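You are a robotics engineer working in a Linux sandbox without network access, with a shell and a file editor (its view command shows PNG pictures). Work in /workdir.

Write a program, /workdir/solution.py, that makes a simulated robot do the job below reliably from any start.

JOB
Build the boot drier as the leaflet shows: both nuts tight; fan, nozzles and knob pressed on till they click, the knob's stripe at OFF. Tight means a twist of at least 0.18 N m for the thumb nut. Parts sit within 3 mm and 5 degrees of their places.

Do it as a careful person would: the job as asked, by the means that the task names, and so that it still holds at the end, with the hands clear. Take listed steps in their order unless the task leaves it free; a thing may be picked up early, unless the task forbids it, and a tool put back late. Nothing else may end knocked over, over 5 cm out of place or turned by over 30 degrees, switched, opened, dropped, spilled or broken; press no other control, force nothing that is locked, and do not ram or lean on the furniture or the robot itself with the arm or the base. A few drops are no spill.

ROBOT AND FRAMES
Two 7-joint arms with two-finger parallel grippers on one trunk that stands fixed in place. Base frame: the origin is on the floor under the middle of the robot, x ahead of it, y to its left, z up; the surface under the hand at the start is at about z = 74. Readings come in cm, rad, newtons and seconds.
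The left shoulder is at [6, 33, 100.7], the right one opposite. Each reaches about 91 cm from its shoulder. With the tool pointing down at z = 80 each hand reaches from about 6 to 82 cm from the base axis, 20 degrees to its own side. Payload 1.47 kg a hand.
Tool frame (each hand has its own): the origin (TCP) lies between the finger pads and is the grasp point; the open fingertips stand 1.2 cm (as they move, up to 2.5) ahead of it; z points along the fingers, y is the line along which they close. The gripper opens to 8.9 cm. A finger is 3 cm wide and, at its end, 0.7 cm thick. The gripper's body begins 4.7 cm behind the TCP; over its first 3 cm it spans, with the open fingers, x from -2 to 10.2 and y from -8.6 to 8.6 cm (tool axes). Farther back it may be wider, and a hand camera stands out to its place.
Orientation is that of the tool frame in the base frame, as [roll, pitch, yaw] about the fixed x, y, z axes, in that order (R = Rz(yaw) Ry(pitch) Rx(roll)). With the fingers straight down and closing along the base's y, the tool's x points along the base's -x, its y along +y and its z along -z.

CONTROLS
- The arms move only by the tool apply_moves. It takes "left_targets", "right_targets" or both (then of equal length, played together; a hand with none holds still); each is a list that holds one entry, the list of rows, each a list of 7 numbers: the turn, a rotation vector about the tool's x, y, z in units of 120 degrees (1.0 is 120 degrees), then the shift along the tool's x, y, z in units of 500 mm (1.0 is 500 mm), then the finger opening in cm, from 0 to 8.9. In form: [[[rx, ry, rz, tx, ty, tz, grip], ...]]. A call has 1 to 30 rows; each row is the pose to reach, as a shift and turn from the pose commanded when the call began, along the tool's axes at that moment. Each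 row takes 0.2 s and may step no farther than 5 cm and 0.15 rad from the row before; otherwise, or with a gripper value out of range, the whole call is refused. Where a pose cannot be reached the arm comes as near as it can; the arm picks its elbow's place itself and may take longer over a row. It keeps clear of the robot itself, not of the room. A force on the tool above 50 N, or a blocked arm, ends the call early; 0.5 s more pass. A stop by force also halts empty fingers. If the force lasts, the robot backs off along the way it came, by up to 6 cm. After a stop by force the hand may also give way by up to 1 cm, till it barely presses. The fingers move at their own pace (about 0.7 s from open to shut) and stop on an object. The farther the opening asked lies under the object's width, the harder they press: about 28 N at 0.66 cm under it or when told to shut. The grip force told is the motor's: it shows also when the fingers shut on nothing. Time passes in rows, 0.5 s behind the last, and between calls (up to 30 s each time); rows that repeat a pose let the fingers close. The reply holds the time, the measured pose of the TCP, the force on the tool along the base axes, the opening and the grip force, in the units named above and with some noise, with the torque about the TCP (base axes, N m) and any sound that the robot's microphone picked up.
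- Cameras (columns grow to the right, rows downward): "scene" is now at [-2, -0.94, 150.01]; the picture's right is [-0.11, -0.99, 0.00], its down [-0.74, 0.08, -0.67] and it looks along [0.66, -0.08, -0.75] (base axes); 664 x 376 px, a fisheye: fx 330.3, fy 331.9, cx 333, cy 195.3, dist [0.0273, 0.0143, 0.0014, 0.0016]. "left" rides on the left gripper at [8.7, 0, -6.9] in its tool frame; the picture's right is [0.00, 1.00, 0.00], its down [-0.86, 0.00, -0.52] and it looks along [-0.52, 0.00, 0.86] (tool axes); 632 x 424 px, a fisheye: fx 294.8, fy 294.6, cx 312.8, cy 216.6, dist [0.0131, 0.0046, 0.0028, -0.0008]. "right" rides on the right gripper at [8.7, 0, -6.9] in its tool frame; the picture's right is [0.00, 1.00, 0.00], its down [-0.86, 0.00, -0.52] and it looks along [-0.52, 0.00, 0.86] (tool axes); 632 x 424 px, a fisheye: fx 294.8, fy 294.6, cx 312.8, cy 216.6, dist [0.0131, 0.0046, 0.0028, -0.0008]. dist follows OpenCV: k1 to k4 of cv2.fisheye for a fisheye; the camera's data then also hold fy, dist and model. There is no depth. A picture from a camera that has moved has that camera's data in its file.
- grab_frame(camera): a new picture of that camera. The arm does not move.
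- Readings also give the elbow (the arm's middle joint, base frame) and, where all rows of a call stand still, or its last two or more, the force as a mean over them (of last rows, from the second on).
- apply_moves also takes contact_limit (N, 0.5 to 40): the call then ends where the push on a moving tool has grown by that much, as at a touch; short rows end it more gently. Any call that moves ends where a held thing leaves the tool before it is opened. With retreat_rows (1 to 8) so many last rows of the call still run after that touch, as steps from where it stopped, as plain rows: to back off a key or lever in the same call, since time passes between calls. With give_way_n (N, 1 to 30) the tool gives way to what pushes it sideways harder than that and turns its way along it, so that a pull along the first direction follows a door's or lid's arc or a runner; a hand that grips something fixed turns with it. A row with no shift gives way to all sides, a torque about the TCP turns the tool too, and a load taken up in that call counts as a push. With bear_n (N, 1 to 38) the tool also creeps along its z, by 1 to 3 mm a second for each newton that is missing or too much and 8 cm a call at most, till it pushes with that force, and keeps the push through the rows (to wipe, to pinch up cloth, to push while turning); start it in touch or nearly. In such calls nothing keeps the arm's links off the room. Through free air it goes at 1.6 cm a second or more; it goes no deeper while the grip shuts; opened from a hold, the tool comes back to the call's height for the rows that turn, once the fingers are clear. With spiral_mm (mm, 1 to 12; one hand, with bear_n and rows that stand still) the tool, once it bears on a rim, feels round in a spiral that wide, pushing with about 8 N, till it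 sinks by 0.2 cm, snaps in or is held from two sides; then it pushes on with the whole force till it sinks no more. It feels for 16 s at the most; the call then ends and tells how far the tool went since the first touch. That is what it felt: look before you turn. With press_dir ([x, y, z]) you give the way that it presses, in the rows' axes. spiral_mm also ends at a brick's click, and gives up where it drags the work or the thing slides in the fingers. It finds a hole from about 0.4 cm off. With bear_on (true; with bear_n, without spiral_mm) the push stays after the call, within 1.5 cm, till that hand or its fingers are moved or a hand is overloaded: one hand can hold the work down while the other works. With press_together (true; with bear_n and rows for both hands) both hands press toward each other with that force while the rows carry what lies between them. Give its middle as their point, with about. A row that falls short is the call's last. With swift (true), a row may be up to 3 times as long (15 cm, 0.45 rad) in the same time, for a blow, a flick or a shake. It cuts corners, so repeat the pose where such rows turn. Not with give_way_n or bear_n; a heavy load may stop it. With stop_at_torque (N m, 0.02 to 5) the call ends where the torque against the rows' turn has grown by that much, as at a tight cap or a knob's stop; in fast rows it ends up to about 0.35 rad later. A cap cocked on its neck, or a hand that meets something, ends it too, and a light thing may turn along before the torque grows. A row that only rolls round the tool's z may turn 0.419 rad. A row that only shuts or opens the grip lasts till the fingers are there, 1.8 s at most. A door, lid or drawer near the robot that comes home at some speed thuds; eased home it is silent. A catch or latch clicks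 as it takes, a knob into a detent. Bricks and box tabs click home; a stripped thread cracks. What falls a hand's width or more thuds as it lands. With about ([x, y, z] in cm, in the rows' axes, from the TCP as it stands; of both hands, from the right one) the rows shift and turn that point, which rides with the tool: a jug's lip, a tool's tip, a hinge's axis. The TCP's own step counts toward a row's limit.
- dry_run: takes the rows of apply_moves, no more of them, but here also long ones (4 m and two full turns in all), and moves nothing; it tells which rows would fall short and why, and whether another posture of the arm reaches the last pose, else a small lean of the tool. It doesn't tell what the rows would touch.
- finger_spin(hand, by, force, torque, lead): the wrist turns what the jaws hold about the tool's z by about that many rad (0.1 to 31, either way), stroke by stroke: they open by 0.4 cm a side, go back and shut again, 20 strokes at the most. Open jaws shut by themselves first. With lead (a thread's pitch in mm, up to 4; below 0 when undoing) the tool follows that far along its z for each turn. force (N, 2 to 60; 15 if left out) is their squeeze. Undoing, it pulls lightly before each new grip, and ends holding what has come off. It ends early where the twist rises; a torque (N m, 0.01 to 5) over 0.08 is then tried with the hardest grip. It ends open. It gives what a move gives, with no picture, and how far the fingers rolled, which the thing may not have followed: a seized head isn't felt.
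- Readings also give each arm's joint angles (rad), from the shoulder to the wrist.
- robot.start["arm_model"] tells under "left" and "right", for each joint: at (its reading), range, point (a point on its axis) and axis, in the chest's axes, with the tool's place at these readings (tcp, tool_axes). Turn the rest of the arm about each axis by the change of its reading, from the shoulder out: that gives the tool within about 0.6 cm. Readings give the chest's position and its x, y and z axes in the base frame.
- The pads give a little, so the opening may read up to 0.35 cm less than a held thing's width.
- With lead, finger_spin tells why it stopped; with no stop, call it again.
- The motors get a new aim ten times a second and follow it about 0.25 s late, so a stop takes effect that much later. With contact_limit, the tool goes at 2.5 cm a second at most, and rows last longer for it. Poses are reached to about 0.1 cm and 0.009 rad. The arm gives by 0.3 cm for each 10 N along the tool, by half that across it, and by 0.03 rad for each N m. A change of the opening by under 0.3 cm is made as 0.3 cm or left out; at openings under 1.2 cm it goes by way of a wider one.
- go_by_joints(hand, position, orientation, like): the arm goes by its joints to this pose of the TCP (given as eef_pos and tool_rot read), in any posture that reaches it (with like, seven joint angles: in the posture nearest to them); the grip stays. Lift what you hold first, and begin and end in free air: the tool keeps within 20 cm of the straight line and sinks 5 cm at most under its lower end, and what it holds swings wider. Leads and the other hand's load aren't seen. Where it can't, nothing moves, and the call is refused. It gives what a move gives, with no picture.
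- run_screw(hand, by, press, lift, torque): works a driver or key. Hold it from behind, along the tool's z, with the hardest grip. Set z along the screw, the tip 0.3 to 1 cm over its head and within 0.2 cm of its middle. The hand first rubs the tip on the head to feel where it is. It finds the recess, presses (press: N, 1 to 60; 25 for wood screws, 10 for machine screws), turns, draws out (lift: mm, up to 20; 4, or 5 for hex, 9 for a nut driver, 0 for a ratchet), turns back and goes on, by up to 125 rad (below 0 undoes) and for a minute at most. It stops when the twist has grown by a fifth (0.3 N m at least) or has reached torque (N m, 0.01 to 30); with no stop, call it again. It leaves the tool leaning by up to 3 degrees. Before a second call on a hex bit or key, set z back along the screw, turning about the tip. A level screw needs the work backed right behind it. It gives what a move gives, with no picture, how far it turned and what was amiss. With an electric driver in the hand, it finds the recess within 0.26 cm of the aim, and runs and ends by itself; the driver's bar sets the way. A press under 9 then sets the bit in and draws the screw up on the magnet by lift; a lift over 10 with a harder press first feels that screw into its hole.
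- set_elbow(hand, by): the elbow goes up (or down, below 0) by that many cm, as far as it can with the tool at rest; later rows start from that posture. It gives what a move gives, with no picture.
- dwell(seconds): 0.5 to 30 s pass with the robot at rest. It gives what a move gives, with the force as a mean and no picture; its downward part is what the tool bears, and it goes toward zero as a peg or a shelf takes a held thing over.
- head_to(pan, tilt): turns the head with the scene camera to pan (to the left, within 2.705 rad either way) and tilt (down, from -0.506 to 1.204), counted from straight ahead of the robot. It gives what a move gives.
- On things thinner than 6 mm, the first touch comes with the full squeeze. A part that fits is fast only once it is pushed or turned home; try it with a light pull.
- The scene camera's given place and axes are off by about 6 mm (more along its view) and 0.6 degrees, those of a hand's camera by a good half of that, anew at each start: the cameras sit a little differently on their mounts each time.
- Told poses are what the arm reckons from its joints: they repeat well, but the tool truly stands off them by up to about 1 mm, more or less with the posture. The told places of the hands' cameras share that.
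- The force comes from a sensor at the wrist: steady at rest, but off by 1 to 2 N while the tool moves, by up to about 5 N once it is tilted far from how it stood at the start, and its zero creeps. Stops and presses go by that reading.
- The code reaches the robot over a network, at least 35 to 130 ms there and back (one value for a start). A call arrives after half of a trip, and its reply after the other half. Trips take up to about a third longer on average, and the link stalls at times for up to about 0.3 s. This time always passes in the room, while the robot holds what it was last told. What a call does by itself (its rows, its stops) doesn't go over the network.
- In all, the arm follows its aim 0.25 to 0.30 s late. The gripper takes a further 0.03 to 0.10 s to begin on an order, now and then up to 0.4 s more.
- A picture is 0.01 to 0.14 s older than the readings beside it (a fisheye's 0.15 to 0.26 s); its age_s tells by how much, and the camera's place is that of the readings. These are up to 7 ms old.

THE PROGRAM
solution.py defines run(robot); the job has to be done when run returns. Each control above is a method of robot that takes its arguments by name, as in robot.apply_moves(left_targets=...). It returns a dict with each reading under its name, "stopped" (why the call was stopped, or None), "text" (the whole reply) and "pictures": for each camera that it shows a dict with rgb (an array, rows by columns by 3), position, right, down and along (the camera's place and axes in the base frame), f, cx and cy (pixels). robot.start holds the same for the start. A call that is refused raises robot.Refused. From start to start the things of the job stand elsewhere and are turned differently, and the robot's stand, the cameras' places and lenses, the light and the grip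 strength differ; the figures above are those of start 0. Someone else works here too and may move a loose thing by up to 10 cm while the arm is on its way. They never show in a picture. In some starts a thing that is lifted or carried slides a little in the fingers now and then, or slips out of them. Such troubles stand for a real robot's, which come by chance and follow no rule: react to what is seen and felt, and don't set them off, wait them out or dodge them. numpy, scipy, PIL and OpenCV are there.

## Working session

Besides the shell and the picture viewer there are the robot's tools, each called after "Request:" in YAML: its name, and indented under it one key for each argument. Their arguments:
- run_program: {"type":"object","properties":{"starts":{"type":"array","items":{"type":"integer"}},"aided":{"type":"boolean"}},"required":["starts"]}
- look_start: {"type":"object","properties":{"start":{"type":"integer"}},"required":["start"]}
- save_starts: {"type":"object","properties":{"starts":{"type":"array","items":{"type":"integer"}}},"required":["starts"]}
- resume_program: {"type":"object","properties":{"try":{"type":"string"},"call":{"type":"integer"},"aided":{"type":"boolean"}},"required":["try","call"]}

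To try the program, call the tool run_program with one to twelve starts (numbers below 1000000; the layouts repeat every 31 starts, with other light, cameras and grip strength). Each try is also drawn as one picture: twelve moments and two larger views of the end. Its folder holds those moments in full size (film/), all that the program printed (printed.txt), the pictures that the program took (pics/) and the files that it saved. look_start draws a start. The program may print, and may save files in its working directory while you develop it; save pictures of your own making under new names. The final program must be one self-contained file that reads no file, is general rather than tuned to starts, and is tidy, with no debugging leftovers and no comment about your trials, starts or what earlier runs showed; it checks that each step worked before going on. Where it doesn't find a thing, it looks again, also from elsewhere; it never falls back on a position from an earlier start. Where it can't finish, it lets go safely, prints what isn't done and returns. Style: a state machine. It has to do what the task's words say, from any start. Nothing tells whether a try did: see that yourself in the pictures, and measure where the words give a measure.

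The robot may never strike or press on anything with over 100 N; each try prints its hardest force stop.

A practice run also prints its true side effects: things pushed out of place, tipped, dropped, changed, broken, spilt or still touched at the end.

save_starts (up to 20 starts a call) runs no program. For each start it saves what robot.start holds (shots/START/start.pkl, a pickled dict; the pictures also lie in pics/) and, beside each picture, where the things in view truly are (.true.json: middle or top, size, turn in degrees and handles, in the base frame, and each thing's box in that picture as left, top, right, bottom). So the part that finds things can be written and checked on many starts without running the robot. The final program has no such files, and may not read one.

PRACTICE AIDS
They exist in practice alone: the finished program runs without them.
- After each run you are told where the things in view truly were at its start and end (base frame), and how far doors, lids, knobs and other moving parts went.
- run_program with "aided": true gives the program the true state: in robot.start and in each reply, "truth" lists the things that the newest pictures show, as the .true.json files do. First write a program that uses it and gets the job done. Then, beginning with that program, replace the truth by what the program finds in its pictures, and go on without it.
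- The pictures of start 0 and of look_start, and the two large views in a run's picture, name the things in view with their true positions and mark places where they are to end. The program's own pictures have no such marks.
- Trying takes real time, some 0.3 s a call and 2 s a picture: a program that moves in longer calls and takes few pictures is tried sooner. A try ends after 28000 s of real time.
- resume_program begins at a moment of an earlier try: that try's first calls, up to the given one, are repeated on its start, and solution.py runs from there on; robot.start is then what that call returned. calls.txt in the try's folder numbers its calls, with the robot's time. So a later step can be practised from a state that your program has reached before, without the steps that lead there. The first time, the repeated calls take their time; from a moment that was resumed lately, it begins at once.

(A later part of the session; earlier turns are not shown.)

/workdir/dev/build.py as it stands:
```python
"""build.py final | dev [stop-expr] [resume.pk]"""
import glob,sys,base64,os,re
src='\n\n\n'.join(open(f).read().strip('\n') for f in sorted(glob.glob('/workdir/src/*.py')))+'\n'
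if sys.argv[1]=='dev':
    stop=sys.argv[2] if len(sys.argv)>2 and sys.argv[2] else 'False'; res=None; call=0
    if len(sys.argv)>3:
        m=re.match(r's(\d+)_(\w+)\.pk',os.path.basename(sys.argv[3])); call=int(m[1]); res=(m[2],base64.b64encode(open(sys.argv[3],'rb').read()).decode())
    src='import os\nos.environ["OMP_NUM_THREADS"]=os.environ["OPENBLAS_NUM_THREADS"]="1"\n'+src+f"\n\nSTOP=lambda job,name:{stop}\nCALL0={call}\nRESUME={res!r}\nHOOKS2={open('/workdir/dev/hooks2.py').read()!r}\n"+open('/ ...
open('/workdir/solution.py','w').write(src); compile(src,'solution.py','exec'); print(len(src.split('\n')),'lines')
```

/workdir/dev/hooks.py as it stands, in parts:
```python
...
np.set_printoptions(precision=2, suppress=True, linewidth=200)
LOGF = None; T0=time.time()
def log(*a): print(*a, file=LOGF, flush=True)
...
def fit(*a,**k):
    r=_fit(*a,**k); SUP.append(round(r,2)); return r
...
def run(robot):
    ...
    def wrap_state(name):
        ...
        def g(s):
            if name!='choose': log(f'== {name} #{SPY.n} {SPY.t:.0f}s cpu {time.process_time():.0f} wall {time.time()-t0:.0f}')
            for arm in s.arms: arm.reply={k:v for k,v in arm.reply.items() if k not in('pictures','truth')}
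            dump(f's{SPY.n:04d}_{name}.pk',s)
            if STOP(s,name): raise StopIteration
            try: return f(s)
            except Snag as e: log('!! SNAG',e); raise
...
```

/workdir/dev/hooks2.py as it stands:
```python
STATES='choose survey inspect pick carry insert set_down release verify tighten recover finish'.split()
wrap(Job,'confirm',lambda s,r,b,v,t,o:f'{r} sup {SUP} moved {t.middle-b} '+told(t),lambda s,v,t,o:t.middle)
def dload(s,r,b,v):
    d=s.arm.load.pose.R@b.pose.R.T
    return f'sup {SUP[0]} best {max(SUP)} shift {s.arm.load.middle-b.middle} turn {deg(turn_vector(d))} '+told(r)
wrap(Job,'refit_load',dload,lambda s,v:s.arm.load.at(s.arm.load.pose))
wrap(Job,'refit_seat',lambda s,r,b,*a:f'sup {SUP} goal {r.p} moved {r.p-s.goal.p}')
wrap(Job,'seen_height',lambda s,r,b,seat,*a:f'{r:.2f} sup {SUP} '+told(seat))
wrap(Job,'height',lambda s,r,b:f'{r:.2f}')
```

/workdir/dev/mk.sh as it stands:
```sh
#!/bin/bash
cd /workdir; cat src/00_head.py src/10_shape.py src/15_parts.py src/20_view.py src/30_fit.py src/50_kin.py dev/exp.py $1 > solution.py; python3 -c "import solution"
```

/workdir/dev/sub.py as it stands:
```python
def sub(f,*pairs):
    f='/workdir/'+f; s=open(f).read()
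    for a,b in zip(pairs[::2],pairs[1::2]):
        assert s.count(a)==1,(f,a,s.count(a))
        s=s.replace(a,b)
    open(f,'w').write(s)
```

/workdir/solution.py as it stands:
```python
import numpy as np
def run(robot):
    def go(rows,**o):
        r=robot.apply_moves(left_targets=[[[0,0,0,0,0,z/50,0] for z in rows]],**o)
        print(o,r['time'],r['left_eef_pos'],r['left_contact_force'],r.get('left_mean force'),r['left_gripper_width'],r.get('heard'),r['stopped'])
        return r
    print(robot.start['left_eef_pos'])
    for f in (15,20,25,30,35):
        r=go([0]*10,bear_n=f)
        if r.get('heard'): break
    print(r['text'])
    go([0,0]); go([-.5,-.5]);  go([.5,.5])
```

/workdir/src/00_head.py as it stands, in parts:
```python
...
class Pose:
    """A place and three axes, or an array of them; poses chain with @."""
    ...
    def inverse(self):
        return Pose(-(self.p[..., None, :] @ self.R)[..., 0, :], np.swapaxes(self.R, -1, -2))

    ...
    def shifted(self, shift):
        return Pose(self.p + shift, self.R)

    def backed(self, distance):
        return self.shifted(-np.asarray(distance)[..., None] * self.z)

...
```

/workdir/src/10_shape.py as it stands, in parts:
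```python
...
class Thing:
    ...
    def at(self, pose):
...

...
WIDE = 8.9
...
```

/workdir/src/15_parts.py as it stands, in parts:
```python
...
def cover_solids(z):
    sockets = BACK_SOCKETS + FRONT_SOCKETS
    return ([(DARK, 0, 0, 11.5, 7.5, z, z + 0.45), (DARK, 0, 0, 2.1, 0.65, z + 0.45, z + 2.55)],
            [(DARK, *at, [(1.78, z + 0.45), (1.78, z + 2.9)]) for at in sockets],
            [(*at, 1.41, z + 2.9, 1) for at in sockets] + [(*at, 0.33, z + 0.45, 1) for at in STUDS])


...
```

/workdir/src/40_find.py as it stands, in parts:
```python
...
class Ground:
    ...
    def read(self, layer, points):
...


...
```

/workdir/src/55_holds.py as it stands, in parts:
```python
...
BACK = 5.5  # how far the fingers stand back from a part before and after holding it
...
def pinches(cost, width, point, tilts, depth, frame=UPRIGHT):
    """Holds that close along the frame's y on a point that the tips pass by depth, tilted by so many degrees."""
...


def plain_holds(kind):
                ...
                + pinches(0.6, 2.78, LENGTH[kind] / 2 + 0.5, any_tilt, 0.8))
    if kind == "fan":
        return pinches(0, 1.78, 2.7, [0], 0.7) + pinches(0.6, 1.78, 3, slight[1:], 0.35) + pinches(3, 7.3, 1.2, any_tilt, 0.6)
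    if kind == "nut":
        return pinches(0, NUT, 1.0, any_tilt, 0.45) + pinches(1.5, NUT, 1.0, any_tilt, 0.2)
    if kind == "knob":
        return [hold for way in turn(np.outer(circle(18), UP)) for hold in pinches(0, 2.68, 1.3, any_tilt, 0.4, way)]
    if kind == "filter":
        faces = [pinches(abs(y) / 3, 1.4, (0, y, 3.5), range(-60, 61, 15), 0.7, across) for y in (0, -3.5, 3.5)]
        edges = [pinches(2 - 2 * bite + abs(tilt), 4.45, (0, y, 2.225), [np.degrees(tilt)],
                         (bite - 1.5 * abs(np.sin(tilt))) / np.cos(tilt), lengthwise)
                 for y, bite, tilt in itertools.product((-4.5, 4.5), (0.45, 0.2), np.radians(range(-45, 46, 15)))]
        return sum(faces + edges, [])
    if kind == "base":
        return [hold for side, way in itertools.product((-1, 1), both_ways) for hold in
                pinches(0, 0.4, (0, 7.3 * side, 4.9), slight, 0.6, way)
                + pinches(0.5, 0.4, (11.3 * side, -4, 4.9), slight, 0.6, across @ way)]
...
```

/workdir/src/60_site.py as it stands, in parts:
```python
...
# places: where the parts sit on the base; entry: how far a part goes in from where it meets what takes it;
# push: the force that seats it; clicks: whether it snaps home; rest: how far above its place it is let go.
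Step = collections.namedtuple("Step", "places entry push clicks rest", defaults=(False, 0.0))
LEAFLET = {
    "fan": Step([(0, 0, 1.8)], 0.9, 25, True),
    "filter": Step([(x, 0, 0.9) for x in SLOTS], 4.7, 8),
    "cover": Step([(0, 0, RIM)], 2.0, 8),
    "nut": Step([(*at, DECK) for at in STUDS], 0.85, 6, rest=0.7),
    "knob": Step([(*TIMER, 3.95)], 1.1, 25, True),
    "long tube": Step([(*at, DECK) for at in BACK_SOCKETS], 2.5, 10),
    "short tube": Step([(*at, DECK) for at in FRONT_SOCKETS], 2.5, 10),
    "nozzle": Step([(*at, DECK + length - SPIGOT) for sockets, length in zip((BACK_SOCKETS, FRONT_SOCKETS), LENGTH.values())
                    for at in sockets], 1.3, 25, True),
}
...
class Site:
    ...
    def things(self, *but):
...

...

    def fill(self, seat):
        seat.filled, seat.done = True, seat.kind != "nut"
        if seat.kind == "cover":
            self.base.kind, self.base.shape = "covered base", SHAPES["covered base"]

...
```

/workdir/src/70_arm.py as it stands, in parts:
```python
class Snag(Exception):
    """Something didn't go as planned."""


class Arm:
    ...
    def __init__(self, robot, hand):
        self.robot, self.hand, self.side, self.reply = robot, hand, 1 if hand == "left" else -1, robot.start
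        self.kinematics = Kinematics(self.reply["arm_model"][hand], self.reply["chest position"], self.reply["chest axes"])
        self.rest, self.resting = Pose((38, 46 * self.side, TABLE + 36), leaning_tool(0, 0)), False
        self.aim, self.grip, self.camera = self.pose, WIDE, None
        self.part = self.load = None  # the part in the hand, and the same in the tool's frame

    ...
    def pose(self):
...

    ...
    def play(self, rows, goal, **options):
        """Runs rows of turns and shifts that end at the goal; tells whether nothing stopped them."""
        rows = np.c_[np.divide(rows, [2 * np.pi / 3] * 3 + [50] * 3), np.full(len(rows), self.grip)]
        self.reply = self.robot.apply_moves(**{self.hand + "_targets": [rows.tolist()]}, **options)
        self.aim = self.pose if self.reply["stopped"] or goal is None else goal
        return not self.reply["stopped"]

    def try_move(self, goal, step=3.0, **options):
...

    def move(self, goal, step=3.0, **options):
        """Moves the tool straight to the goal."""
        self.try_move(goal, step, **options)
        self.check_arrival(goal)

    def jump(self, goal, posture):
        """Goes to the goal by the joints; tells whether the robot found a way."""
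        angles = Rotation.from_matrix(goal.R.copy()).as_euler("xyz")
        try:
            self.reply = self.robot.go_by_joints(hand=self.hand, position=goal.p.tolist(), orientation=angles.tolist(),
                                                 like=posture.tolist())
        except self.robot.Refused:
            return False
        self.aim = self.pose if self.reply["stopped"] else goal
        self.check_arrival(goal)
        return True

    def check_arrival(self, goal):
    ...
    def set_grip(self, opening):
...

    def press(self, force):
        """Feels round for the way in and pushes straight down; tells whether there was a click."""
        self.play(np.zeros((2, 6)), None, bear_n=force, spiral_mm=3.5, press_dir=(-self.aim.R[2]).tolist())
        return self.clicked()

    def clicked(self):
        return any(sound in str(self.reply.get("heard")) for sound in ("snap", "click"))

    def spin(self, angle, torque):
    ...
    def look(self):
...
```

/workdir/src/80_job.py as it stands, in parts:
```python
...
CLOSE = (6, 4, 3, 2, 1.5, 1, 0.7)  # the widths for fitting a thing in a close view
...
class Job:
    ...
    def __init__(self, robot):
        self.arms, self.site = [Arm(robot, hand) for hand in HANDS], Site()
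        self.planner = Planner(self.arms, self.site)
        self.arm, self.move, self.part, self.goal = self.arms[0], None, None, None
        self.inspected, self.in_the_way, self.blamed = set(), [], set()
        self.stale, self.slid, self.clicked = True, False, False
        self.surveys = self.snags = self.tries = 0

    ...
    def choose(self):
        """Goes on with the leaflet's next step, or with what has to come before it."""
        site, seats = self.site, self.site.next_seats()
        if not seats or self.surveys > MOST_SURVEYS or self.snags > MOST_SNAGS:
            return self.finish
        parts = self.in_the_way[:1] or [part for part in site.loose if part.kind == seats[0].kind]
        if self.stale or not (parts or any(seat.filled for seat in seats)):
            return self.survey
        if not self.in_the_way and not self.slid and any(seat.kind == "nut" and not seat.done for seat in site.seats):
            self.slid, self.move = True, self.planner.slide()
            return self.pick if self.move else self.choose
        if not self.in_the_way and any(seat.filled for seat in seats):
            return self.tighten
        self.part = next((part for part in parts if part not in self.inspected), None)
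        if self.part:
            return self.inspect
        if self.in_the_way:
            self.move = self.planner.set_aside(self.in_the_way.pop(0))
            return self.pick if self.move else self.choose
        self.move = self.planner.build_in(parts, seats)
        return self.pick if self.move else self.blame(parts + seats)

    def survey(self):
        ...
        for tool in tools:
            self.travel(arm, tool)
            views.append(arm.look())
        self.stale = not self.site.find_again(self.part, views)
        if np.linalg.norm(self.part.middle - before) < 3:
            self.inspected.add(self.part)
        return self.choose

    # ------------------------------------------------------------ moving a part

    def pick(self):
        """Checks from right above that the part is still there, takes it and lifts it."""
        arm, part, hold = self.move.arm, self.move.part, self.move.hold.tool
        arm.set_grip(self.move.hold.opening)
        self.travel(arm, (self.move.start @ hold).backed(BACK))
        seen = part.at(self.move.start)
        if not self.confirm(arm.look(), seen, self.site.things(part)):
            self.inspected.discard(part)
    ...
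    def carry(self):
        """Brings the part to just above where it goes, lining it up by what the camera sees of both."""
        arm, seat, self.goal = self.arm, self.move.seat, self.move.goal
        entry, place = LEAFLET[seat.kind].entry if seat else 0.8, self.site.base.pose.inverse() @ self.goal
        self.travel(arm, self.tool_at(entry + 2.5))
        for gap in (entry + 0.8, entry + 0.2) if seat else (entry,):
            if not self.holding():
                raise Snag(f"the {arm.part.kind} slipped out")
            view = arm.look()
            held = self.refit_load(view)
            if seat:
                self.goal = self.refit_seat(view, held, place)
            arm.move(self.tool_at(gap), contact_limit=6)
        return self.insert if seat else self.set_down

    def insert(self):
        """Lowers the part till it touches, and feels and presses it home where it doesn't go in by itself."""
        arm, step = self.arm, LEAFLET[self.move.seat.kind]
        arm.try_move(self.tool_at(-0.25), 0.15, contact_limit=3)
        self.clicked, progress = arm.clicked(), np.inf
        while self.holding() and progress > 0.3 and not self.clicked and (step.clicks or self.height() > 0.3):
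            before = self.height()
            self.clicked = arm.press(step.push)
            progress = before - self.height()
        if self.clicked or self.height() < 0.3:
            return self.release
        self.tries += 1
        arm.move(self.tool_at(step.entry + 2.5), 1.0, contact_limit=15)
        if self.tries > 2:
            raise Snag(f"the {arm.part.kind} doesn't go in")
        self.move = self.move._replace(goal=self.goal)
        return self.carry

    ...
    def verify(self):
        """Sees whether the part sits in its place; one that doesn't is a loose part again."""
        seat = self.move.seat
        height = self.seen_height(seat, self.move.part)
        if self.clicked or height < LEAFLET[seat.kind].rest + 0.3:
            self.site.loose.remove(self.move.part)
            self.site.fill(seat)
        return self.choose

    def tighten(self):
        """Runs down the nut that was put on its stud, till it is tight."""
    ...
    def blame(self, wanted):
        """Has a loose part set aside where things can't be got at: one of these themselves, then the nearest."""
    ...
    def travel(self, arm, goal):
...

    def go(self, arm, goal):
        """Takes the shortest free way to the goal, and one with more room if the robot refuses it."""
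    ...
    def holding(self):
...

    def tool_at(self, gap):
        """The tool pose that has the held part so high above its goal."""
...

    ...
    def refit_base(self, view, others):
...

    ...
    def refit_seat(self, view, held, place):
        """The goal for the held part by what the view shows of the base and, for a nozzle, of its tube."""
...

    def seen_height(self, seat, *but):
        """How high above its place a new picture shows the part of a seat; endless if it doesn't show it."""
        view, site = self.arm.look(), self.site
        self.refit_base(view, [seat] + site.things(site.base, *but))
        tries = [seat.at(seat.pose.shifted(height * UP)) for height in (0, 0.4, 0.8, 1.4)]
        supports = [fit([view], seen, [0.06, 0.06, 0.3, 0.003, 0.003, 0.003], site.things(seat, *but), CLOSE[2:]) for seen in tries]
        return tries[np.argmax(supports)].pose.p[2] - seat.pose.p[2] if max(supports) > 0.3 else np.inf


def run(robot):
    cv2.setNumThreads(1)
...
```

```bash
cd /workdir && grep -h "bear_n" runs/014_start*/log.txt | cut -c1-420 | head -12; cat dev/lib.py
```

```text
      #46 102s apply l {'bear_n': 25, 'spiral_mm': 3.5} p[51.87  6.13 80.4 ] F[0.  0.1 1.3] w1.71 {'the left tool went since the first touch': [-0.04, 0.04, -0.99]} stopped in row 2 (left hand): it sank and bears again, or is held from two sides; the commanded pose is now the measured one 
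      #47 110s apply l {'bear_n': 25, 'spiral_mm': 3.5} p[51.57  6.17 80.39] F[0.1 0.4 1.6] w1.71 {'the left tool went since the first touch': [-0.28, 0.04, 0.01]} stopped in row 2 (left hand): it sank and bears again, or is held from two sides; the commanded pose is now the measured one 
      #85 188s apply l {'bear_n': 25, 'spiral_mm': 3.5} p[60.68 -7.62 80.22] F[-0.7  0.7 -0.7] w1.73 {'the left tool went since the first touch': [-0.01, 0.06, -1.07], 'heard': 'snap'} stopped in row 2 (left hand): it sank and bears again, or is held from two sides; the commanded pose is now the measured one 
      #149 303s apply r {'bear_n': 8, 'spiral_mm': 3.5} p[ 57.66 -14.02  80.15] F[ 0.  -0.1  0.2] w1.4 {'the right tool went since the first touch': [0.01, 0.08, -4.5]} stopped in row 2 (right hand): it sank and bears again, or is held from two sides; the commanded pose is now the measured one 
      #297 554s apply r {'bear_n': 8, 'spiral_mm': 3.5} p[ 64.56 -13.52  80.18] F[ 0.1 -0.8 -0.8] w1.4 {'the right tool went since the first touch': [-0.31, -0.17, -0.01]} stopped in row 2 (right hand): it sank and bears again, or is held from two sides; the commanded pose is now the measured one 
      #464 854s apply r {'bear_n': 8, 'spiral_mm': 3.5} p[ 57.63 -14.15  82.23] F[0.1 0.5 0.2] w1.4 {'the right tool went since the first touch': [-0.02, 0.08, -2.54]} stopped in row 2 (right hand): it sank and bears again, or is held from two sides; the commanded pose is now the measured one 
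      #465 858s apply r {'bear_n': 8, 'spiral_mm': 3.5} p[ 57.68 -14.16  81.  ] F[-0.4 -0.4  1.3] w1.4 {'the right tool went since the first touch': [-0.07, -0.09, -1.1]} stopped in row 2 (right hand): it sank and bears again, or is held from two sides; the commanded pose is now the measured one 
      #466 865s apply r {'bear_n': 8, 'spiral_mm': 3.5} p[ 57.59 -14.21  81.01] F[-0.8  2.2  0.4] w1.4 {'the right tool went since the first touch': [-0.19, -0.07, 0.03]} stopped in row 2 (right hand): it sank and bears again, or is held from two sides; the commanded pose is now the measured one 
      #495 933s apply r {'bear_n': 8, 'spiral_mm': 3.5} p[ 57.11 -14.38  80.2 ] F[-3.9 -3.2 13.1] w1.44 {'the right tool went since the first touch': [-0.38, -0.13, -0.23]}  
      #543 1048s apply r {'bear_n': 8, 'spiral_mm': 3.5} p[ 56.88 -14.67  80.12] F[ 3.1 -0.1  6.3] w1.4 {'the right tool went since the first touch': [-0.42, -0.23, -0.06]}  
      #48 115s apply l {'bear_n': 25, 'spiral_mm': 3.5} p[56.23  1.28 80.37] F[-0.9  0.4  1.4] w1.79 {'the left tool went since the first touch': [-0.19, 0.03, -0.01]} stopped in row 2 (left hand): it sank and bears again, or is held from two sides; the commanded pose is now the measured one 
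      #46 100s apply l {'bear_n': 25, 'spiral_mm': 3.5} p[55.54  1.6  80.32] F[ 0.   0.6 -0.7] w1.72 {'the left tool went since the first touch': [-0.05, 0.05, -1.12], 'heard': 'snap'} stopped in row 2 (left hand): it sank and bears again, or is held from two sides; the commanded pose is now the measured one 
import os
os.environ["OMP_NUM_THREADS"]=os.environ["OPENBLAS_NUM_THREADS"]="1"
import pickle,glob,sys,time
for f in sorted(glob.glob('/workdir/src/*.py')): exec(compile(open(f).read(),f,'exec'))
np.set_printoptions(precision=2,suppress=True,linewidth=170)
SURVEYS={int(r.split('start')[1]):r for r in sorted(glob.glob('/workdir/runs/008_*')+glob.glob('/workdir/runs/011_*')+glob.glob('/workdir/runs/012_*'))}
NAMES={'boot drier base':'base','charcoal filter':'filter','drier cover':'cover','short air tube':'short tube','long air tube':'long tube','fan wheel':'fan','thumb nut':'nut','air nozzle':'nozzle','timer knob':'knob'}
def shot(f,h):
    d=pickle.load(open(f,'rb')); l=d['last']
    return d['pic'],Pose(l[h+'_eef_pos'],Rotation.from_euler('xyz',l[h+'_tool_rot']).as_matrix()),l[h+'_gripper_width']
def survey(n):
    V=[];cal={}
    for h in HANDS:
        S=[shot(f,h) for f in sorted(glob.glob(f'{SURVEYS[n]}/{h[0]}_*.pkl'))]; cal[h]=calibrate(S); V+=[View(*s,*cal[h]) for s in S]
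    return V,cal
def truths(n): return [(NAMES[t['name']],np.array(t['centre']),t['yaw'],t['tilt']) for t in pickle.load(open(f'/workdir/shots/{n%31}/all.pkl','rb')) if t['name'] in NAMES]
PAL=np.array([(80,130,170),(50,70,110),(0,128,255),(0,255,255),(0,0,255),(200,180,0),(0,255,0),(255,255,255),(150,150,150),(50,50,50),(120,0,120)],np.uint8)
def overlay(v,things,zoom=2,box=None,gam=.75,at=None):
    im=(255*(v.rgb[...,::-1]/255.)**gam).astype(np.uint8); im=cv2.resize(im,None,fx=zoom,fy=zoom,interpolation=cv2.INTER_CUBIC)
    for th in things:
        W=th.pose.out(th.shape.edges(th.pose.into(v.camera.p))[0]); W=W[v.shows(W,[o for o in things if o is not th and 'board' not in o.kind])]
        for p in (v.pixels(W)+.5)*zoom-.5: cv2.circle(im,(int(p[0]*16),int(p[1]*16)),12,(255,0,255),-1,cv2.LINE_AA,4)
    if box:
        c=(v.pixels(things[0].middle if at is None else np.array(at,float))+.5)*zoom; im=cv2.getRectSubPix(im,box,(float(c[0]),float(c[1])))
    return im
import io,zlib
class _U(pickle.Unpickler):
    def persistent_load(s,p): return None if p[0]=='robot' else SHAPES[p[1]] if p[0]=='shape' else globals()[p[1]]
def undump(f): return _U(io.BytesIO(zlib.decompress(open(f,'rb').read()))).load()
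def rundir(r): return r if '/' in r else glob.glob(f'/workdir/runs/{r}')[0]
def loadview(r,n):
    r=rundir(r); d=undump(f'{r}/v{n:04d}.pk'); vs=sorted(glob.glob(r+'/v*.pk')); f=sorted(glob.glob(r+'/pics/*.png'),key=lambda f:int(os.path.basename(f).split('_')[0]))[-len(vs):][vs.index(f'{r}/v{n:04d}.pk')]
    pic={**d['pic'],'rgb':cv2.imread(f)[...,::-1].copy()}
    v=View(pic,d['tool'],d['opening'],*(d['camera'] or loadstate(r,60).arms[HANDS.index(d['hand'])].camera)); v.d=d; v.pic=pic; return v
def loadstate(r,n):
    """the last state saved at or before call n"""
    fs=[f for f in glob.glob(rundir(r)+'/s0*.pk')+glob.glob(rundir(r)+'/s1*.pk') if int(os.path.basename(f)[1:5])<=n]
    return undump(max(fs,key=lambda f:(int(os.path.basename(f)[1:5]),'choose' not in f)))
def tile(ims,cols,name='a'):
    h,w=max(i.shape[0] for i in ims),max(i.shape[1] for i in ims); rows=-(-len(ims)//cols); o=np.zeros((rows*h,cols*w,3),np.uint8)
    for k,i in enumerate(ims): o[k//cols*h:k//cols*h+i.shape[0],k%cols*w:k%cols*w+i.shape[1]]=i
    cv2.imwrite(f'/workdir/pics/{name}.png',o)

def viewnums(r,a=0,b=9999): return [n for n in sorted(int(f[-7:-3]) for f in glob.glob(rundir(r)+'/v*.pk')) if a<=n<=b]
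def runsurvey(r):
    V=[];ns=viewnums(r)[:12]
    for h in HANDS:
        W=[v for v in (loadview(r,n) for n in ns) if v.d['hand']==h and v.tool.p[2]>103]; S=[(v.pic,v.tool,v.d['opening']) for v in W]; cal=calibrate(S); V+=[View(*s,*cal) for s in S]
    return V
def score(site,n):
    TR=truths(n); out=[]; worst=0
    for t in [site.base]+site.loose:
        c=t.pose.out((0,-2.5,3.8)) if t.kind=='base' else t.middle
        k,p,y,tilt=min((x for x in TR if x[0]==t.kind),key=lambda x:np.linalg.norm(x[1]-c)); e=np.linalg.norm(p-c); mine=np.degrees(angle_between(t.pose.z,UP))
        if t.kind=='filter': mine=min(mine,180-mine); tilt=min(tilt,180-tilt)
        if e>.45 or abs(mine-tilt)>8: out.append(f'{t.kind} at {c} err {e:.2f} tilt {mine:.0f} vs {tilt}')
        else: worst=max(worst,e)
    return f'n={len(site.loose)} worst {worst:.2f} '+'; '.join(out)
```

```bash
cd /workdir && cat > /tmp/e.py <<'EOF'
exec(open('dev/sub.py').read())
sub('src/10_shape.py','[(*at, 0.33, z + 0.45, 1) for at in STUDS]','[(*at, 0.39, z + 0.45, 1) for at in STUDS]')
sub('src/55_holds.py','pinches(abs(y) / 3, 1.4,','pinches(abs(y) * 0.6, 1.4,')
sub('src/60_site.py','''# push: the force that seats it; clicks: whether it snaps home; rest: how far above its place it is let go.
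Step = collections.namedtuple("Step", "places entry push clicks rest", defaults=(False, 0.0))''',
'''# touch: the force at which it counts as held up on its way in; push: the force that seats it;
# clicks: whether it snaps home; rest: how far above its place it is let go.
Step = collections.namedtuple("Step", "places entry touch push clicks rest", defaults=(False, 0.0))''',
'0.9, 25, True)','0.9, 3, 25, True)','4.7, 8)','4.7, 7, 8)','2.0, 8)','2.0, 4, 8)','0.85, 6, rest','0.85, 3, 6, rest','1.1, 25, True)','1.1, 3, 25, True)',
'BACK_SOCKETS], 2.5, 10)','BACK_SOCKETS], 2.5, 4, 10)','FRONT_SOCKETS], 2.5, 10)','FRONT_SOCKETS], 2.5, 4, 10)','1.3, 25, True)','1.3, 3, 25, True)')
sub('src/70_arm.py',
'''class Snag(Exception):''','''GIVE = np.array([0.015, 0.015, 0.03])  # how far the tool gives along its axes for each newton


class Snag(Exception):''',
'''        self.aim, self.grip, self.camera = self.pose, WIDE, None
''','''        self.aim, self.grip, self.camera, self.clicked = self.pose, WIDE, None, False
''',
'''        self.aim = self.pose if self.reply["stopped"] or goal is None else goal
        return not self.reply["stopped"]
''','''        self.aim = self.pose if self.reply["stopped"] else goal
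        self.clicked |= any(sound in str(self.reply.get("heard")) for sound in ("snap", "click"))
        return not self.reply["stopped"]
''',
'''        """Moves the tool straight to the goal."""
        self.try_move(goal, step, **options)
''','''        """Moves the tool straight to the goal, and on from where it stands if its aim was off."""
        if self.try_move(goal, step, **options) and np.linalg.norm(self.pose.p - goal.p) > 0.15:
            self.aim = self.pose
            self.try_move(goal, step, **options)
''',
'''    def press(self, force):
        """Feels round for the way in and pushes straight down; tells whether there was a click."""
        self.play(np.zeros((2, 6)), None, bear_n=force, spiral_mm=3.5, press_dir=(-self.aim.R[2]).tolist())
        return self.clicked()

    def clicked(self):
        return any(sound in str(self.reply.get("heard")) for sound in ("snap", "click"))
''','''    def press(self, force, rows=10, **options):
        """Pushes straight down and takes the push back again."""
        if self.play(np.zeros((rows, 6)), self.aim, bear_n=force, press_dir=(-self.aim.R[2]).tolist(), **options):
            self.aim = self.pose @ Pose(-GIVE * (self.reply[self.hand + "_contact_force"] @ self.pose.R))
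            self.try_move(self.pose)
''')
sub('src/80_job.py',
'''        self.stale, self.slid, self.clicked = True, False, False
''','''        self.stale, self.slid = True, False
''',
'''        return self.pick if self.move else self.blame(parts + seats)
''','''        if not self.move:
            return self.blame(parts + seats)
        return self.sight if self.move.seat and self.move.seat.kind == "cover" else self.pick
''',
'''    # ------------------------------------------------------------ moving a part
''','''    def sight(self):
        """Takes the base's bearings from above, since the cover will hide it from the hand that carries it."""
        move, base = self.move, self.site.base
        place = base.pose.inverse() @ move.goal
        move.arm.set_grip(WIDE)
        self.travel(move.arm, (move.goal @ move.hold.tool).backed(BACK))
        self.refit_base(move.arm.look(), self.site.things(base))
        self.move = move._replace(goal=base.pose @ place)
        return self.pick

    # ------------------------------------------------------------ moving a part
''',
'''            if seat:
                self.goal = self.refit_seat(view, held, place)
''','''            if seat and seat.kind != "cover":
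                self.goal = self.refit_seat(view, held, place)
''',
'''        """Lowers the part till it touches, and feels and presses it home where it doesn't go in by itself."""
        arm, step = self.arm, LEAFLET[self.move.seat.kind]
        arm.try_move(self.tool_at(-0.25), 0.15, contact_limit=3)
        self.clicked, progress = arm.clicked(), np.inf
        while self.holding() and progress > 0.3 and not self.clicked and (step.clicks or self.height() > 0.3):
            before = self.height()
            self.clicked = arm.press(step.push)
            progress = before - self.height()
        if self.clicked or self.height() < 0.3:
            return self.release
''','''        """Lowers the part till it touches, feels for the way in if it stands on a rim, and presses it home."""
        arm, step = self.arm, LEAFLET[self.move.seat.kind]
        arm.clicked, before = False, np.inf
        arm.try_move(self.tool_at(-0.3), 0.15, contact_limit=step.touch)
        while self.holding() and not arm.clicked and 0.35 < self.height() < before - 0.3:
            before = self.height()
            arm.press(step.push, 2, spiral_mm=3.5)
        for force in (27, 32, 37):
            if step.clicks and self.holding() and not arm.clicked:
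                arm.press(force)
        if self.holding() and (arm.clicked or self.height() < 0.35):
            self.site.fill(self.move.seat, arm.part)
            return self.release
''',
'''        seat = self.move.seat
        height = self.seen_height(seat, self.move.part)
        if self.clicked or height < LEAFLET[seat.kind].rest + 0.3:
            self.site.loose.remove(self.move.part)
            self.site.fill(seat)
        return self.choose
''','''        seat = self.move.seat
        if seat.kind == "cover":
            self.refit_base(self.arm.look(), self.site.things(self.site.base))
        elif self.seen_height(seat) > LEAFLET[seat.kind].rest + 0.6 and not self.arm.clicked:
            seat.filled = seat.done = False
            raise Snag(f"the {seat.kind} isn't in its place")
        return self.choose
''',
'''    def seen_height(self, seat, *but):''','''    def seen_height(self, seat):''',
'''[seat] + site.things(site.base, *but))''','''site.things(site.base))''',
'''        tries = [seat.at(seat.pose.shifted(height * UP)) for height in (0, 0.4, 0.8, 1.4)]
        supports = [fit([view], seen, [0.06, 0.06, 0.3, 0.003, 0.003, 0.003], site.things(seat, *but), CLOSE[2:]) for seen in tries]
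        return tries[np.argmax(supports)].pose.p[2] - seat.pose.p[2] if max(supports) > 0.3 else np.inf
''','''        tries = [seat.at(seat.pose.shifted(height * UP)) for height in (0, 0.4, 0.8, 1.4)]
        slack = [0.06, 0.06, 0.3, 0.003, 0.003, 0.003]
        supports = np.array([fit([view], seen, slack, site.things(seat), CLOSE[2:]) for seen in tries])
        heights = np.array([seen.pose.p[2] for seen in tries]) - seat.pose.p[2]
        return heights[np.argmax(supports - 0.1 * np.abs(heights))] if supports.max() > 0.25 else np.inf
''')
sub('src/60_site.py','''    def fill(self, seat):
''','''    def fill(self, seat, part):
        self.loose.remove(part)
''')
sub('dev/hooks.py',"            if STOP(s,name)","            COUNT[name]+=1\n            if STOP(s,name)","LOGF = None;","COUNT=collections.Counter(); LOGF = None;","'choose survey inspect pick","'choose survey inspect sight pick")
EOF
python3 /tmp/e.py && python3 dev/build.py dev "COUNT['recover']>2 or COUNT['pick']>24 or COUNT['tighten']>5 or time.time()-T0>3000"
```

```text
Traceback (most recent call last):
  File "/tmp/e.py", line 2, in <module>
    sub('src/10_shape.py','[(*at, 0.33, z + 0.45, 1) for at in STUDS]','[(*at, 0.39, z + 0.45, 1) for at in STUDS]')
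    ~~~^^^^^^^^^^^^^^^^^^^^^^^^^^^^^^^^^^^^^^^^^^^^^^^^^^^^^^^^^^^^^^^^^^^^^^^^^^^^^^^^^^^^^^^^^^^^^^^^^^^^^^^^^^^^^
  File "<string>", line 4, in sub
AssertionError: ('/workdir/src/10_shape.py', '[(*at, 0.33, z + 0.45, 1) for at in STUDS]', 0)
```

```bash
cd /workdir && sed -i "s/'\[(\*at, 0.33, z + 0.45, 1) for at in STUDS\]','\[(\*at, 0.39, z + 0.45, 1) for at in STUDS\]'/'(*at, 0.33, z + 0.45, 1)','(*at, 0.39, z + 0.45, 1)'/" /tmp/e.py && grep -n "0.45, 1)" src/10_shape.py src/15_parts.py; sed -i "s#sub('src/10_shape.py'#sub('src/15_parts.py'#" /tmp/e.py; python3 /tmp/e.py && python3 dev/build.py dev "COUNT['recover']>2 or COUNT['pick']>24 or COUNT['tighten']>5 or time.time()-T0>3000"
```

```text
src/15_parts.py:25:            [(*at, 1.41, z + 2.9, 1) for at in sockets] + [(*at, 0.33, z + 0.45, 1) for at in STUDS])Traceback (most recent call last):
  File "/tmp/e.py", line 125, in <module>
    sub('dev/hooks.py',"            if STOP(s,name)","            COUNT[name]+=1\n            if STOP(s,name)","LOGF = None;","COUNT=collections.Counter(); LOGF = None;","'choose survey inspect pick","'choose survey inspect sight pick")
    ~~~^^^^^^^^^^^^^^^^^^^^^^^^^^^^^^^^^^^^^^^^^^^^^^^^^^^^^^^^^^^^^^^^^^^^^^^^^^^^^^^^^^^^^^^^^^^^^^^^^^^^^^^^^^^^^^^^^^^^^^^^^^^^^^^^^^^^^^^^^^^^^^^^^^^^^^^^^^^^^^^^^^^^^^^^^^^^^^^^^^^^^^^^^^^^^^^^^^^^^^^^^^^^^^^^^^^^^^^^^^^^^^^^^^^^^
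  File "<string>", line 4, in sub
AssertionError: ('/workdir/dev/hooks.py', "'choose survey inspect pick", 0)
```

```bash
cd /workdir && python3 - <<'EOF'
exec(open('dev/sub.py').read())
sub('dev/hooks.py',"            if STOP(s,name)","            COUNT[name]+=1\n            if STOP(s,name)","LOGF = None;","COUNT=collections.Counter(); LOGF = None;")
sub('dev/hooks2.py',"'choose survey inspect pick","'choose survey inspect sight pick")
EOF
python3 dev/build.py dev "COUNT['recover']>2 or COUNT['pick']>24 or COUNT['tighten']>5 or time.time()-T0>3000"
```

```text
1857 lines
```

Request:
run_program:
  starts: [5,9,12,17,1,2]
  aided: true

```text
start 5: the program ran to its end; ended at 1052 s after 390 calls; force stops 0; side effects: none; picture: runs/016_start5/film.png
truly, at the start (base frame, cm): boot drier base middle [53.9, 1.4, 77.8], turned -92.0 degrees; charcoal filter middle [52.5, 35.0, 77.1], turned 0.0 degrees; charcoal filter middle [46.0, 35.0, 77.1], turned 0.0 degrees; drier cover middle [65.0, 31.0, 77.1], turned -90.0 degrees; short air tube middle [62.0, -18.5, 80.0], turned -90.0 degrees; long air tube middle [69.0, -18.5, 82.5], turned -90.0 degrees; short air tube middle [69.2, -43.3, 79.1], turned -64.0 degrees; long air tube middle [69.0, -25.5, 82.5], turned -90.0 degrees; fan wheel middle [49.4, 20.5, 76.6], turned 133.0 degrees; thumb nut middle [59.6, -43.8, 74.7], turned 178.0 degrees; thumb nut middle [54.3, -31.1, 75.6], turned 53.0 degrees; air nozzle middle [56.5, -18.5, 76.7], turned 83.0 degrees; air nozzle middle [49.3, -17.7, 76.7], turned 25.0 degrees; air nozzle middle [53.0, -25.0, 77.3], turned -90.0 degrees; air nozzle middle [46.0, -25.0, 77.3], turned -90.0 degrees; timer knob middle [48.9, -31.4, 75.9],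 turned 148.0 degrees
truly, at the end (base frame, cm): boot drier base middle [53.7, 1.4, 77.8], turned -92.0 degrees; drier cover middle [56.2, 1.2, 81.0], turned -92.0 degrees; short air tube middle [51.9, -3.7, 85.2], turned 42.0 degrees; long air tube middle [60.6, 6.1, 87.7], turned -34.0 degrees; short air tube middle [52.2, 6.3, 85.2], turned 90.0 degrees; long air tube middle [60.3, -3.9, 87.7], turned 9.0 degrees; thumb nut middle [55.9, -8.5, 80.8], turned -149.0 degrees; thumb nut middle [56.5, 11.1, 80.8], turned 101.0 degrees; air nozzle middle [60.3, -3.9, 96.5], turned -16.0 degrees; air nozzle middle [60.6, 6.1, 96.5], turned 61.0 degrees; air nozzle middle [51.9, -3.7, 91.5], turned -105.0 degrees; air nozzle middle [52.2, 6.3, 91.5], turned -79.0 degrees; timer knob middle [45.8, -5.4, 79.0], turned -95.0 degrees; cover board middle [57.5, 31.0, 74.9], turned -90.0 degrees
The boot drier is built.
sim 1052s calls 390 cpu 181 wall 2780 rss 205MB

start 9: the program ran to its end; ended at 1095 s after 423 calls; force stops 0; side effects: none; picture: runs/016_start9/film.png
truly, at the start (base frame, cm): boot drier base middle [53.1, 1.6, 77.8], turned -91.0 degrees; charcoal filter middle [47.5, 35.0, 77.1], turned 0.0 degrees; charcoal filter middle [37.0, 29.8, 77.1], turned 0.0 degrees; drier cover middle [60.0, 31.0, 77.1], turned -90.0 degrees; short air tube middle [57.0, -18.5, 80.0], turned -90.0 degrees; long air tube middle [64.0, -18.5, 82.5], turned -90.0 degrees; short air tube middle [63.0, -36.1, 80.0], turned -159.0 degrees; long air tube middle [64.0, -25.5, 82.5], turned -90.0 degrees; fan wheel middle [44.0, 22.7, 76.6], turned -90.0 degrees; thumb nut middle [57.0, -43.6, 74.7], turned -32.0 degrees; thumb nut middle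 [46.7, -31.2, 75.6], turned -15.0 degrees; air nozzle middle [48.0, -18.0, 77.3], turned -90.0 degrees; air nozzle middle [38.1, -14.2, 76.7], turned -20.0 degrees; air nozzle middle [51.8, -27.2, 76.7], turned -1.0 degrees; air nozzle middle [41.0, -25.0, 77.3], turned -90.0 degrees; timer knob middle [50.3, -36.3, 75.9], turned 24.0 degrees
truly, at the end (base frame, cm): boot drier base middle [53.1, 1.6, 77.8], turned -91.0 degrees; drier cover middle [55.6, 1.6, 81.0], turned -91.0 degrees; short air tube middle [51.5, 6.7, 85.2], turned 52.0 degrees; long air tube middle [59.8, -3.5, 87.7], turned -136.0 degrees; short air tube middle [51.3, -3.4, 85.2], turned -1.0 degrees; long air tube middle [59.9, 6.5, 87.7], turned -21.0 degrees; thumb nut middle [55.4, -8.2, 80.8], turned -33.0 degrees; thumb nut middle [55.7, 11.4, 80.8], turned 1.0 degrees; air nozzle middle [51.3, -3.4, 91.5], turned -76.0 degrees; air nozzle middle [59.9, 6.5, 96.5], turned 59.0 degrees; air nozzle middle [50.8, 6.5, 92.1], turned -152.0 degrees; air nozzle middle [59.7, -3.5, 96.5], turned -179.0 degrees; timer knob middle [45.2, -5.3, 79.0], turned -96.0 degrees; cover board middle [52.5, 31.0, 74.9], turned -90.0 degrees; tube board middle [52.5, -26.0, 75.3], turned -90.0 degrees
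The boot drier is built.
sim 1095s calls 423 cpu 204 wall 2972 rss 206MB

start 12: the program ran to its end; ended at 1193 s after 463 calls; force stops 0; side effects: none; picture: runs/016_start12/film.png
truly, at the start (base frame, cm): boot drier base middle [49.3, 6.1, 77.8], turned -91.0 degrees; charcoal filter middle [31.2, 38.6, 77.1], turned -10.0 degrees; charcoal filter middle [35.3, 39.4, 77.1], turned 2.0 degrees; drier cover middle [56.7, 31.9, 77.1], turned -89.0 degrees; short air tube middle [52.0, -13.5, 80.0], turned -90.0 degrees; long air tube middle [59.0, -13.5, 82.5], turned -90.0 degrees; short air tube middle [57.3, -38.6, 79.1], turned 36.0 degrees; long air tube middle [59.0, -20.5, 82.5], turned -90.0 degrees; fan wheel middle [38.8, 27.2, 76.6], turned -88.0 degrees; thumb nut middle [35.7, -25.2, 75.6], turned 141.0 degrees; thumb nut middle [55.5, -32.1, 75.6], turned 119.0 degrees; air nozzle middle [45.9, -10.4, 76.7], turned -56.0 degrees; air nozzle middle [36.0, -9.8, 76.7], turned 106.0 degrees; air nozzle middle [45.1, -17.0, 76.7], turned 137.0 degrees; air nozzle middle [36.4, -17.0, 76.7], turned 89.0 degrees; timer knob middle [41.3, -36.2, 75.0], turned 64.0 degrees
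truly, at the end (base frame, cm): boot drier base middle [49.3, 6.1, 77.8], turned -91.0 degrees; drier cover middle [51.9, 6.1, 81.0], turned -91.0 degrees; short air tube middle [47.8, 11.1, 85.2], turned 36.0 degrees; long air tube middle [55.9, 1.0, 87.7], turned -138.0 degrees; short air tube middle [47.6, 1.1, 85.2], turned -166.0 degrees; long air tube middle [56.1, 10.9, 87.7], turned -61.0 degrees; thumb nut middle [51.9, 15.9, 80.8], turned 161.0 degrees; thumb nut middle [51.7, -3.7, 80.8], turned -168.0 degrees; air nozzle middle [46.1, -10.3, 76.7], turned 33.0 degrees; air nozzle middle [56.3, 11.8, 97.1], turned 120.0 degrees; air nozzle middle [55.9, 1.0, 96.5], turned -69.0 degrees; air nozzle middle [36.7, -17.0, 76.7], turned 3.0 degrees; timer knob middle [41.5, -0.8, 79.0], turned -89.0 degrees; tube board middle [47.5, -21.0, 75.3], turned -90.0 degrees; cover board middle [46.9, 35.8, 74.9], turned -88.0 degrees
Snag in carry: the right arm is refused every way
Snag in verify: the nozzle isn't in its place
sim 1193s calls 460 cpu 224 wall 3008 rss 213MB

start 17: the program ran to its end; ended at 1150 s after 432 calls; force stops 0; side effects: airer nozzle1 is still touched; picture: runs/016_start17/film.png
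truly, at the start (base frame, cm): boot drier base middle [58.1, -7.9, 77.8], turned -84.0 degrees; charcoal filter middle [57.5, 25.0, 77.1], turned 0.0 degrees; charcoal filter middle [51.0, 25.0, 77.1], turned 0.0 degrees; drier cover middle [70.0, 21.0, 77.1], turned -90.0 degrees; short air tube middle [67.0, -28.5, 80.0], turned -90.0 degrees; long air tube middle [74.0, -28.5, 82.5], turned -90.0 degrees; short air tube middle [49.8, -52.1, 79.1], turned -80.0 degrees; long air tube middle [74.0, -35.5, 82.5], turned -90.0 degrees; fan wheel middle [54.0, 12.7, 76.6], turned -90.0 degrees; thumb nut middle [69.8, -50.1, 74.7], turned -24.0 degrees; thumb nut middle [74.7, -45.9, 75.6], turned 89.0 degrees; air nozzle middle [59.7, -28.8, 76.7], turned 108.0 degrees; air nozzle middle [53.4, -26.1, 76.7], turned 146.0 degrees; air nozzle middle [59.2, -40.4, 76.7], turned -122.0 degrees; air nozzle middle [51.0, -35.0, 77.3], turned -90.0 degrees; timer knob middle [61.2, -46.1, 75.9], turned -166.0 degrees
truly, at the end (base frame, cm): boot drier base middle [57.5, -8.0, 77.8], turned -87.0 degrees; drier cover middle [59.9, -8.0, 81.0], turned -87.0 degrees; short air tube middle [55.5, -3.2, 85.2], turned 60.0 degrees; long air tube middle [64.1, -2.6, 87.7], turned -99.0 degrees; short air tube middle [56.0, -13.1, 85.2], turned 92.0 degrees; long air tube middle [64.4, -12.7, 87.7], turned -116.0 degrees; thumb nut middle [60.5, -17.6, 80.8], turned 61.0 degrees; thumb nut middle [59.5, 1.9, 80.8], turned 164.0 degrees; air nozzle middle [61.5, -28.2, 76.7], turned 20.0 degrees; air nozzle middle [63.5, -2.5, 97.1], turned 167.0 degrees; air nozzle middle [64.4, -12.8, 96.5], turned -75.0 degrees; air nozzle middle [56.0, -13.1, 91.5], turned -46.0 degrees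; timer knob middle [50.2, -15.4, 79.0], turned -91.0 degrees; cover board middle [62.5, 21.0, 74.9], turned -90.0 degrees; tube board middle [62.5, -36.0, 75.3], turned -90.0 degrees; drier leaflet middle [95.4, 15.1, 87.3], turned -87.0 degrees
Snag in carry: the right arm is refused every way
sim 1150s calls 429 cpu 202 wall 3049 rss 215MB

start 1: the program ran to its end; ended at 1391 s after 343 calls; force stops 0; side effects: none; picture: runs/016_start1/film.png
truly, at the start (base frame, cm): boot drier base middle [56.8, -2.8, 77.8], turned 97.0 degrees; charcoal filter middle [52.1, 30.0, 77.1], turned 5.0 degrees; charcoal filter middle [41.6, 33.6, 77.1], turned 17.0 degrees; drier cover middle [64.9, 27.1, 77.1], turned -85.0 degrees; short air tube middle [62.0, -23.5, 80.0], turned -90.0 degrees; long air tube middle [69.0, -23.5, 82.5], turned -90.0 degrees; short air tube middle [68.5, -48.5, 79.1], turned 67.0 degrees; long air tube middle [69.0, -30.5, 82.5], turned -90.0 degrees; fan wheel middle [49.8, 17.4, 76.6], turned -85.0 degrees; thumb nut middle [48.7, -31.0, 75.6], turned 163.0 degrees; thumb nut middle [69.3, -42.7, 75.6], turned -90.0 degrees; air nozzle middle [56.7, -20.3, 76.7], turned -101.0 degrees; air nozzle middle [42.5, -22.7, 76.7], turned -170.0 degrees; air nozzle middle [54.2, -27.2, 76.7], turned 8.0 degrees; air nozzle middle [50.1, -37.8, 76.7], turned -169.0 degrees; timer knob middle [56.4, -45.6, 75.0], turned 79.0 degrees
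truly, at the end (base frame, cm): boot drier base middle [56.6, -3.0, 77.8], turned 97.0 degrees; charcoal filter middle [53.4, 2.8, 77.1], turned 97.0 degrees; charcoal filter middle [54.8, -9.4, 77.1], turned 97.0 degrees; drier cover middle [54.2, -3.3, 81.0], turned -83.0 degrees; short air tube middle [62.0, -23.5, 80.0], turned -90.0 degrees; long air tube middle [69.0, -23.5, 82.5], turned -90.0 degrees; short air tube middle [68.5, -48.5, 79.1], turned 67.0 degrees; long air tube middle [69.0, -30.5, 82.5], turned -90.0 degrees; thumb nut middle [52.9, 6.5, 80.8], turned -76.0 degrees; thumb nut middle [55.2, -13.0, 80.8], turned -134.0 degrees; air nozzle middle [53.8, 21.0, 76.7], turned -142.0 degrees; air nozzle middle [42.8, -24.4, 76.7], turned -81.0 degrees; air nozzle middle [54.3, -27.4, 76.7], turned -82.0 degrees; air nozzle middle [50.1, -38.1, 76.7], turned -79.0 degrees; timer knob middle [56.4, -45.6, 75.0], turned 79.0 degrees; cover board middle [57.5, 26.4, 74.9], turned -85.0 degrees
Snag in carry: the left arm stopped: stopped (left hand): the held thing left the tool; the commanded pose is now the measured one
Snag in carry: the right arm stopped: stopped (right hand): the held thing left the tool; the commanded pose is now the measured one
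sim 1390s calls 343 cpu 247 wall 3411 rss 210MB

start 2: the program ran to its end; ended at 1203 s after 434 calls; force stops 0; side effects: none; picture: runs/016_start2/film.png
truly, at the start (base frame, cm): boot drier base middle [50.2, 11.6, 77.8], turned -174.0 degrees; charcoal filter middle [47.6, 46.6, 77.1], turned -4.0 degrees; charcoal filter middle [39.0, 54.9, 77.1], turned -23.0 degrees; drier cover middle [59.8, 41.7, 77.1], turned -94.0 degrees; short air tube middle [38.0, -26.7, 80.0], turned -56.0 degrees; long air tube middle [64.0, -8.5, 82.5], turned -90.0 degrees; short air tube middle [52.9, -32.6, 79.1], turned -62.0 degrees; long air tube middle [64.0, -15.5, 82.5], turned -90.0 degrees; fan wheel middle [44.9, 32.7, 76.6], turned -159.0 degrees; thumb nut middle [50.1, -26.2, 75.6], turned -66.0 degrees; thumb nut middle [40.8, -32.7, 74.7], turned -158.0 degrees; air nozzle middle [50.5, -8.3, 76.7], turned 31.0 degrees; air nozzle middle [41.3, -3.8, 76.7], turned 9.0 degrees; air nozzle middle [50.2, -16.9, 76.7], turned -3.0 degrees; air nozzle middle [41.0, -15.0, 77.3], turned -90.0 degrees; timer knob middle [43.3, -22.9, 75.9], turned -5.0 degrees
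truly, at the end (base frame, cm): boot drier base middle [49.9, 11.3, 77.8], turned -173.0 degrees; drier cover middle [50.3, 8.8, 81.0], turned -173.0 degrees; short air tube middle [54.7, 13.6, 85.2], turned 140.0 degrees; long air tube middle [55.8, 5.3, 87.7], turned -131.0 degrees; short air tube middle [44.8, 12.3, 85.2], turned -2.0 degrees; long air tube middle [45.9, 4.0, 87.7], turned -54.0 degrees; thumb nut middle [40.5, 7.6, 80.8], turned -139.0 degrees; thumb nut middle [59.9, 10.0, 80.8], turned 103.0 degrees; air nozzle middle [45.7, -14.0, 76.7], turned -19.0 degrees; air nozzle middle [54.7, 13.6, 91.5], turned 63.0 degrees; air nozzle middle [45.9, 4.0, 96.5], turned -96.0 degrees; air nozzle middle [55.8, 5.3, 96.5], turned -65.0 degrees; timer knob middle [42.0, 18.1, 79.0], turned -172.0 degrees; cover board middle [52.3, 42.2, 74.9], turned -94.0 degrees
Snag in carry: the base isn't where it was
sim 1203s calls 432 cpu 212 wall 3077 rss 213MB
```

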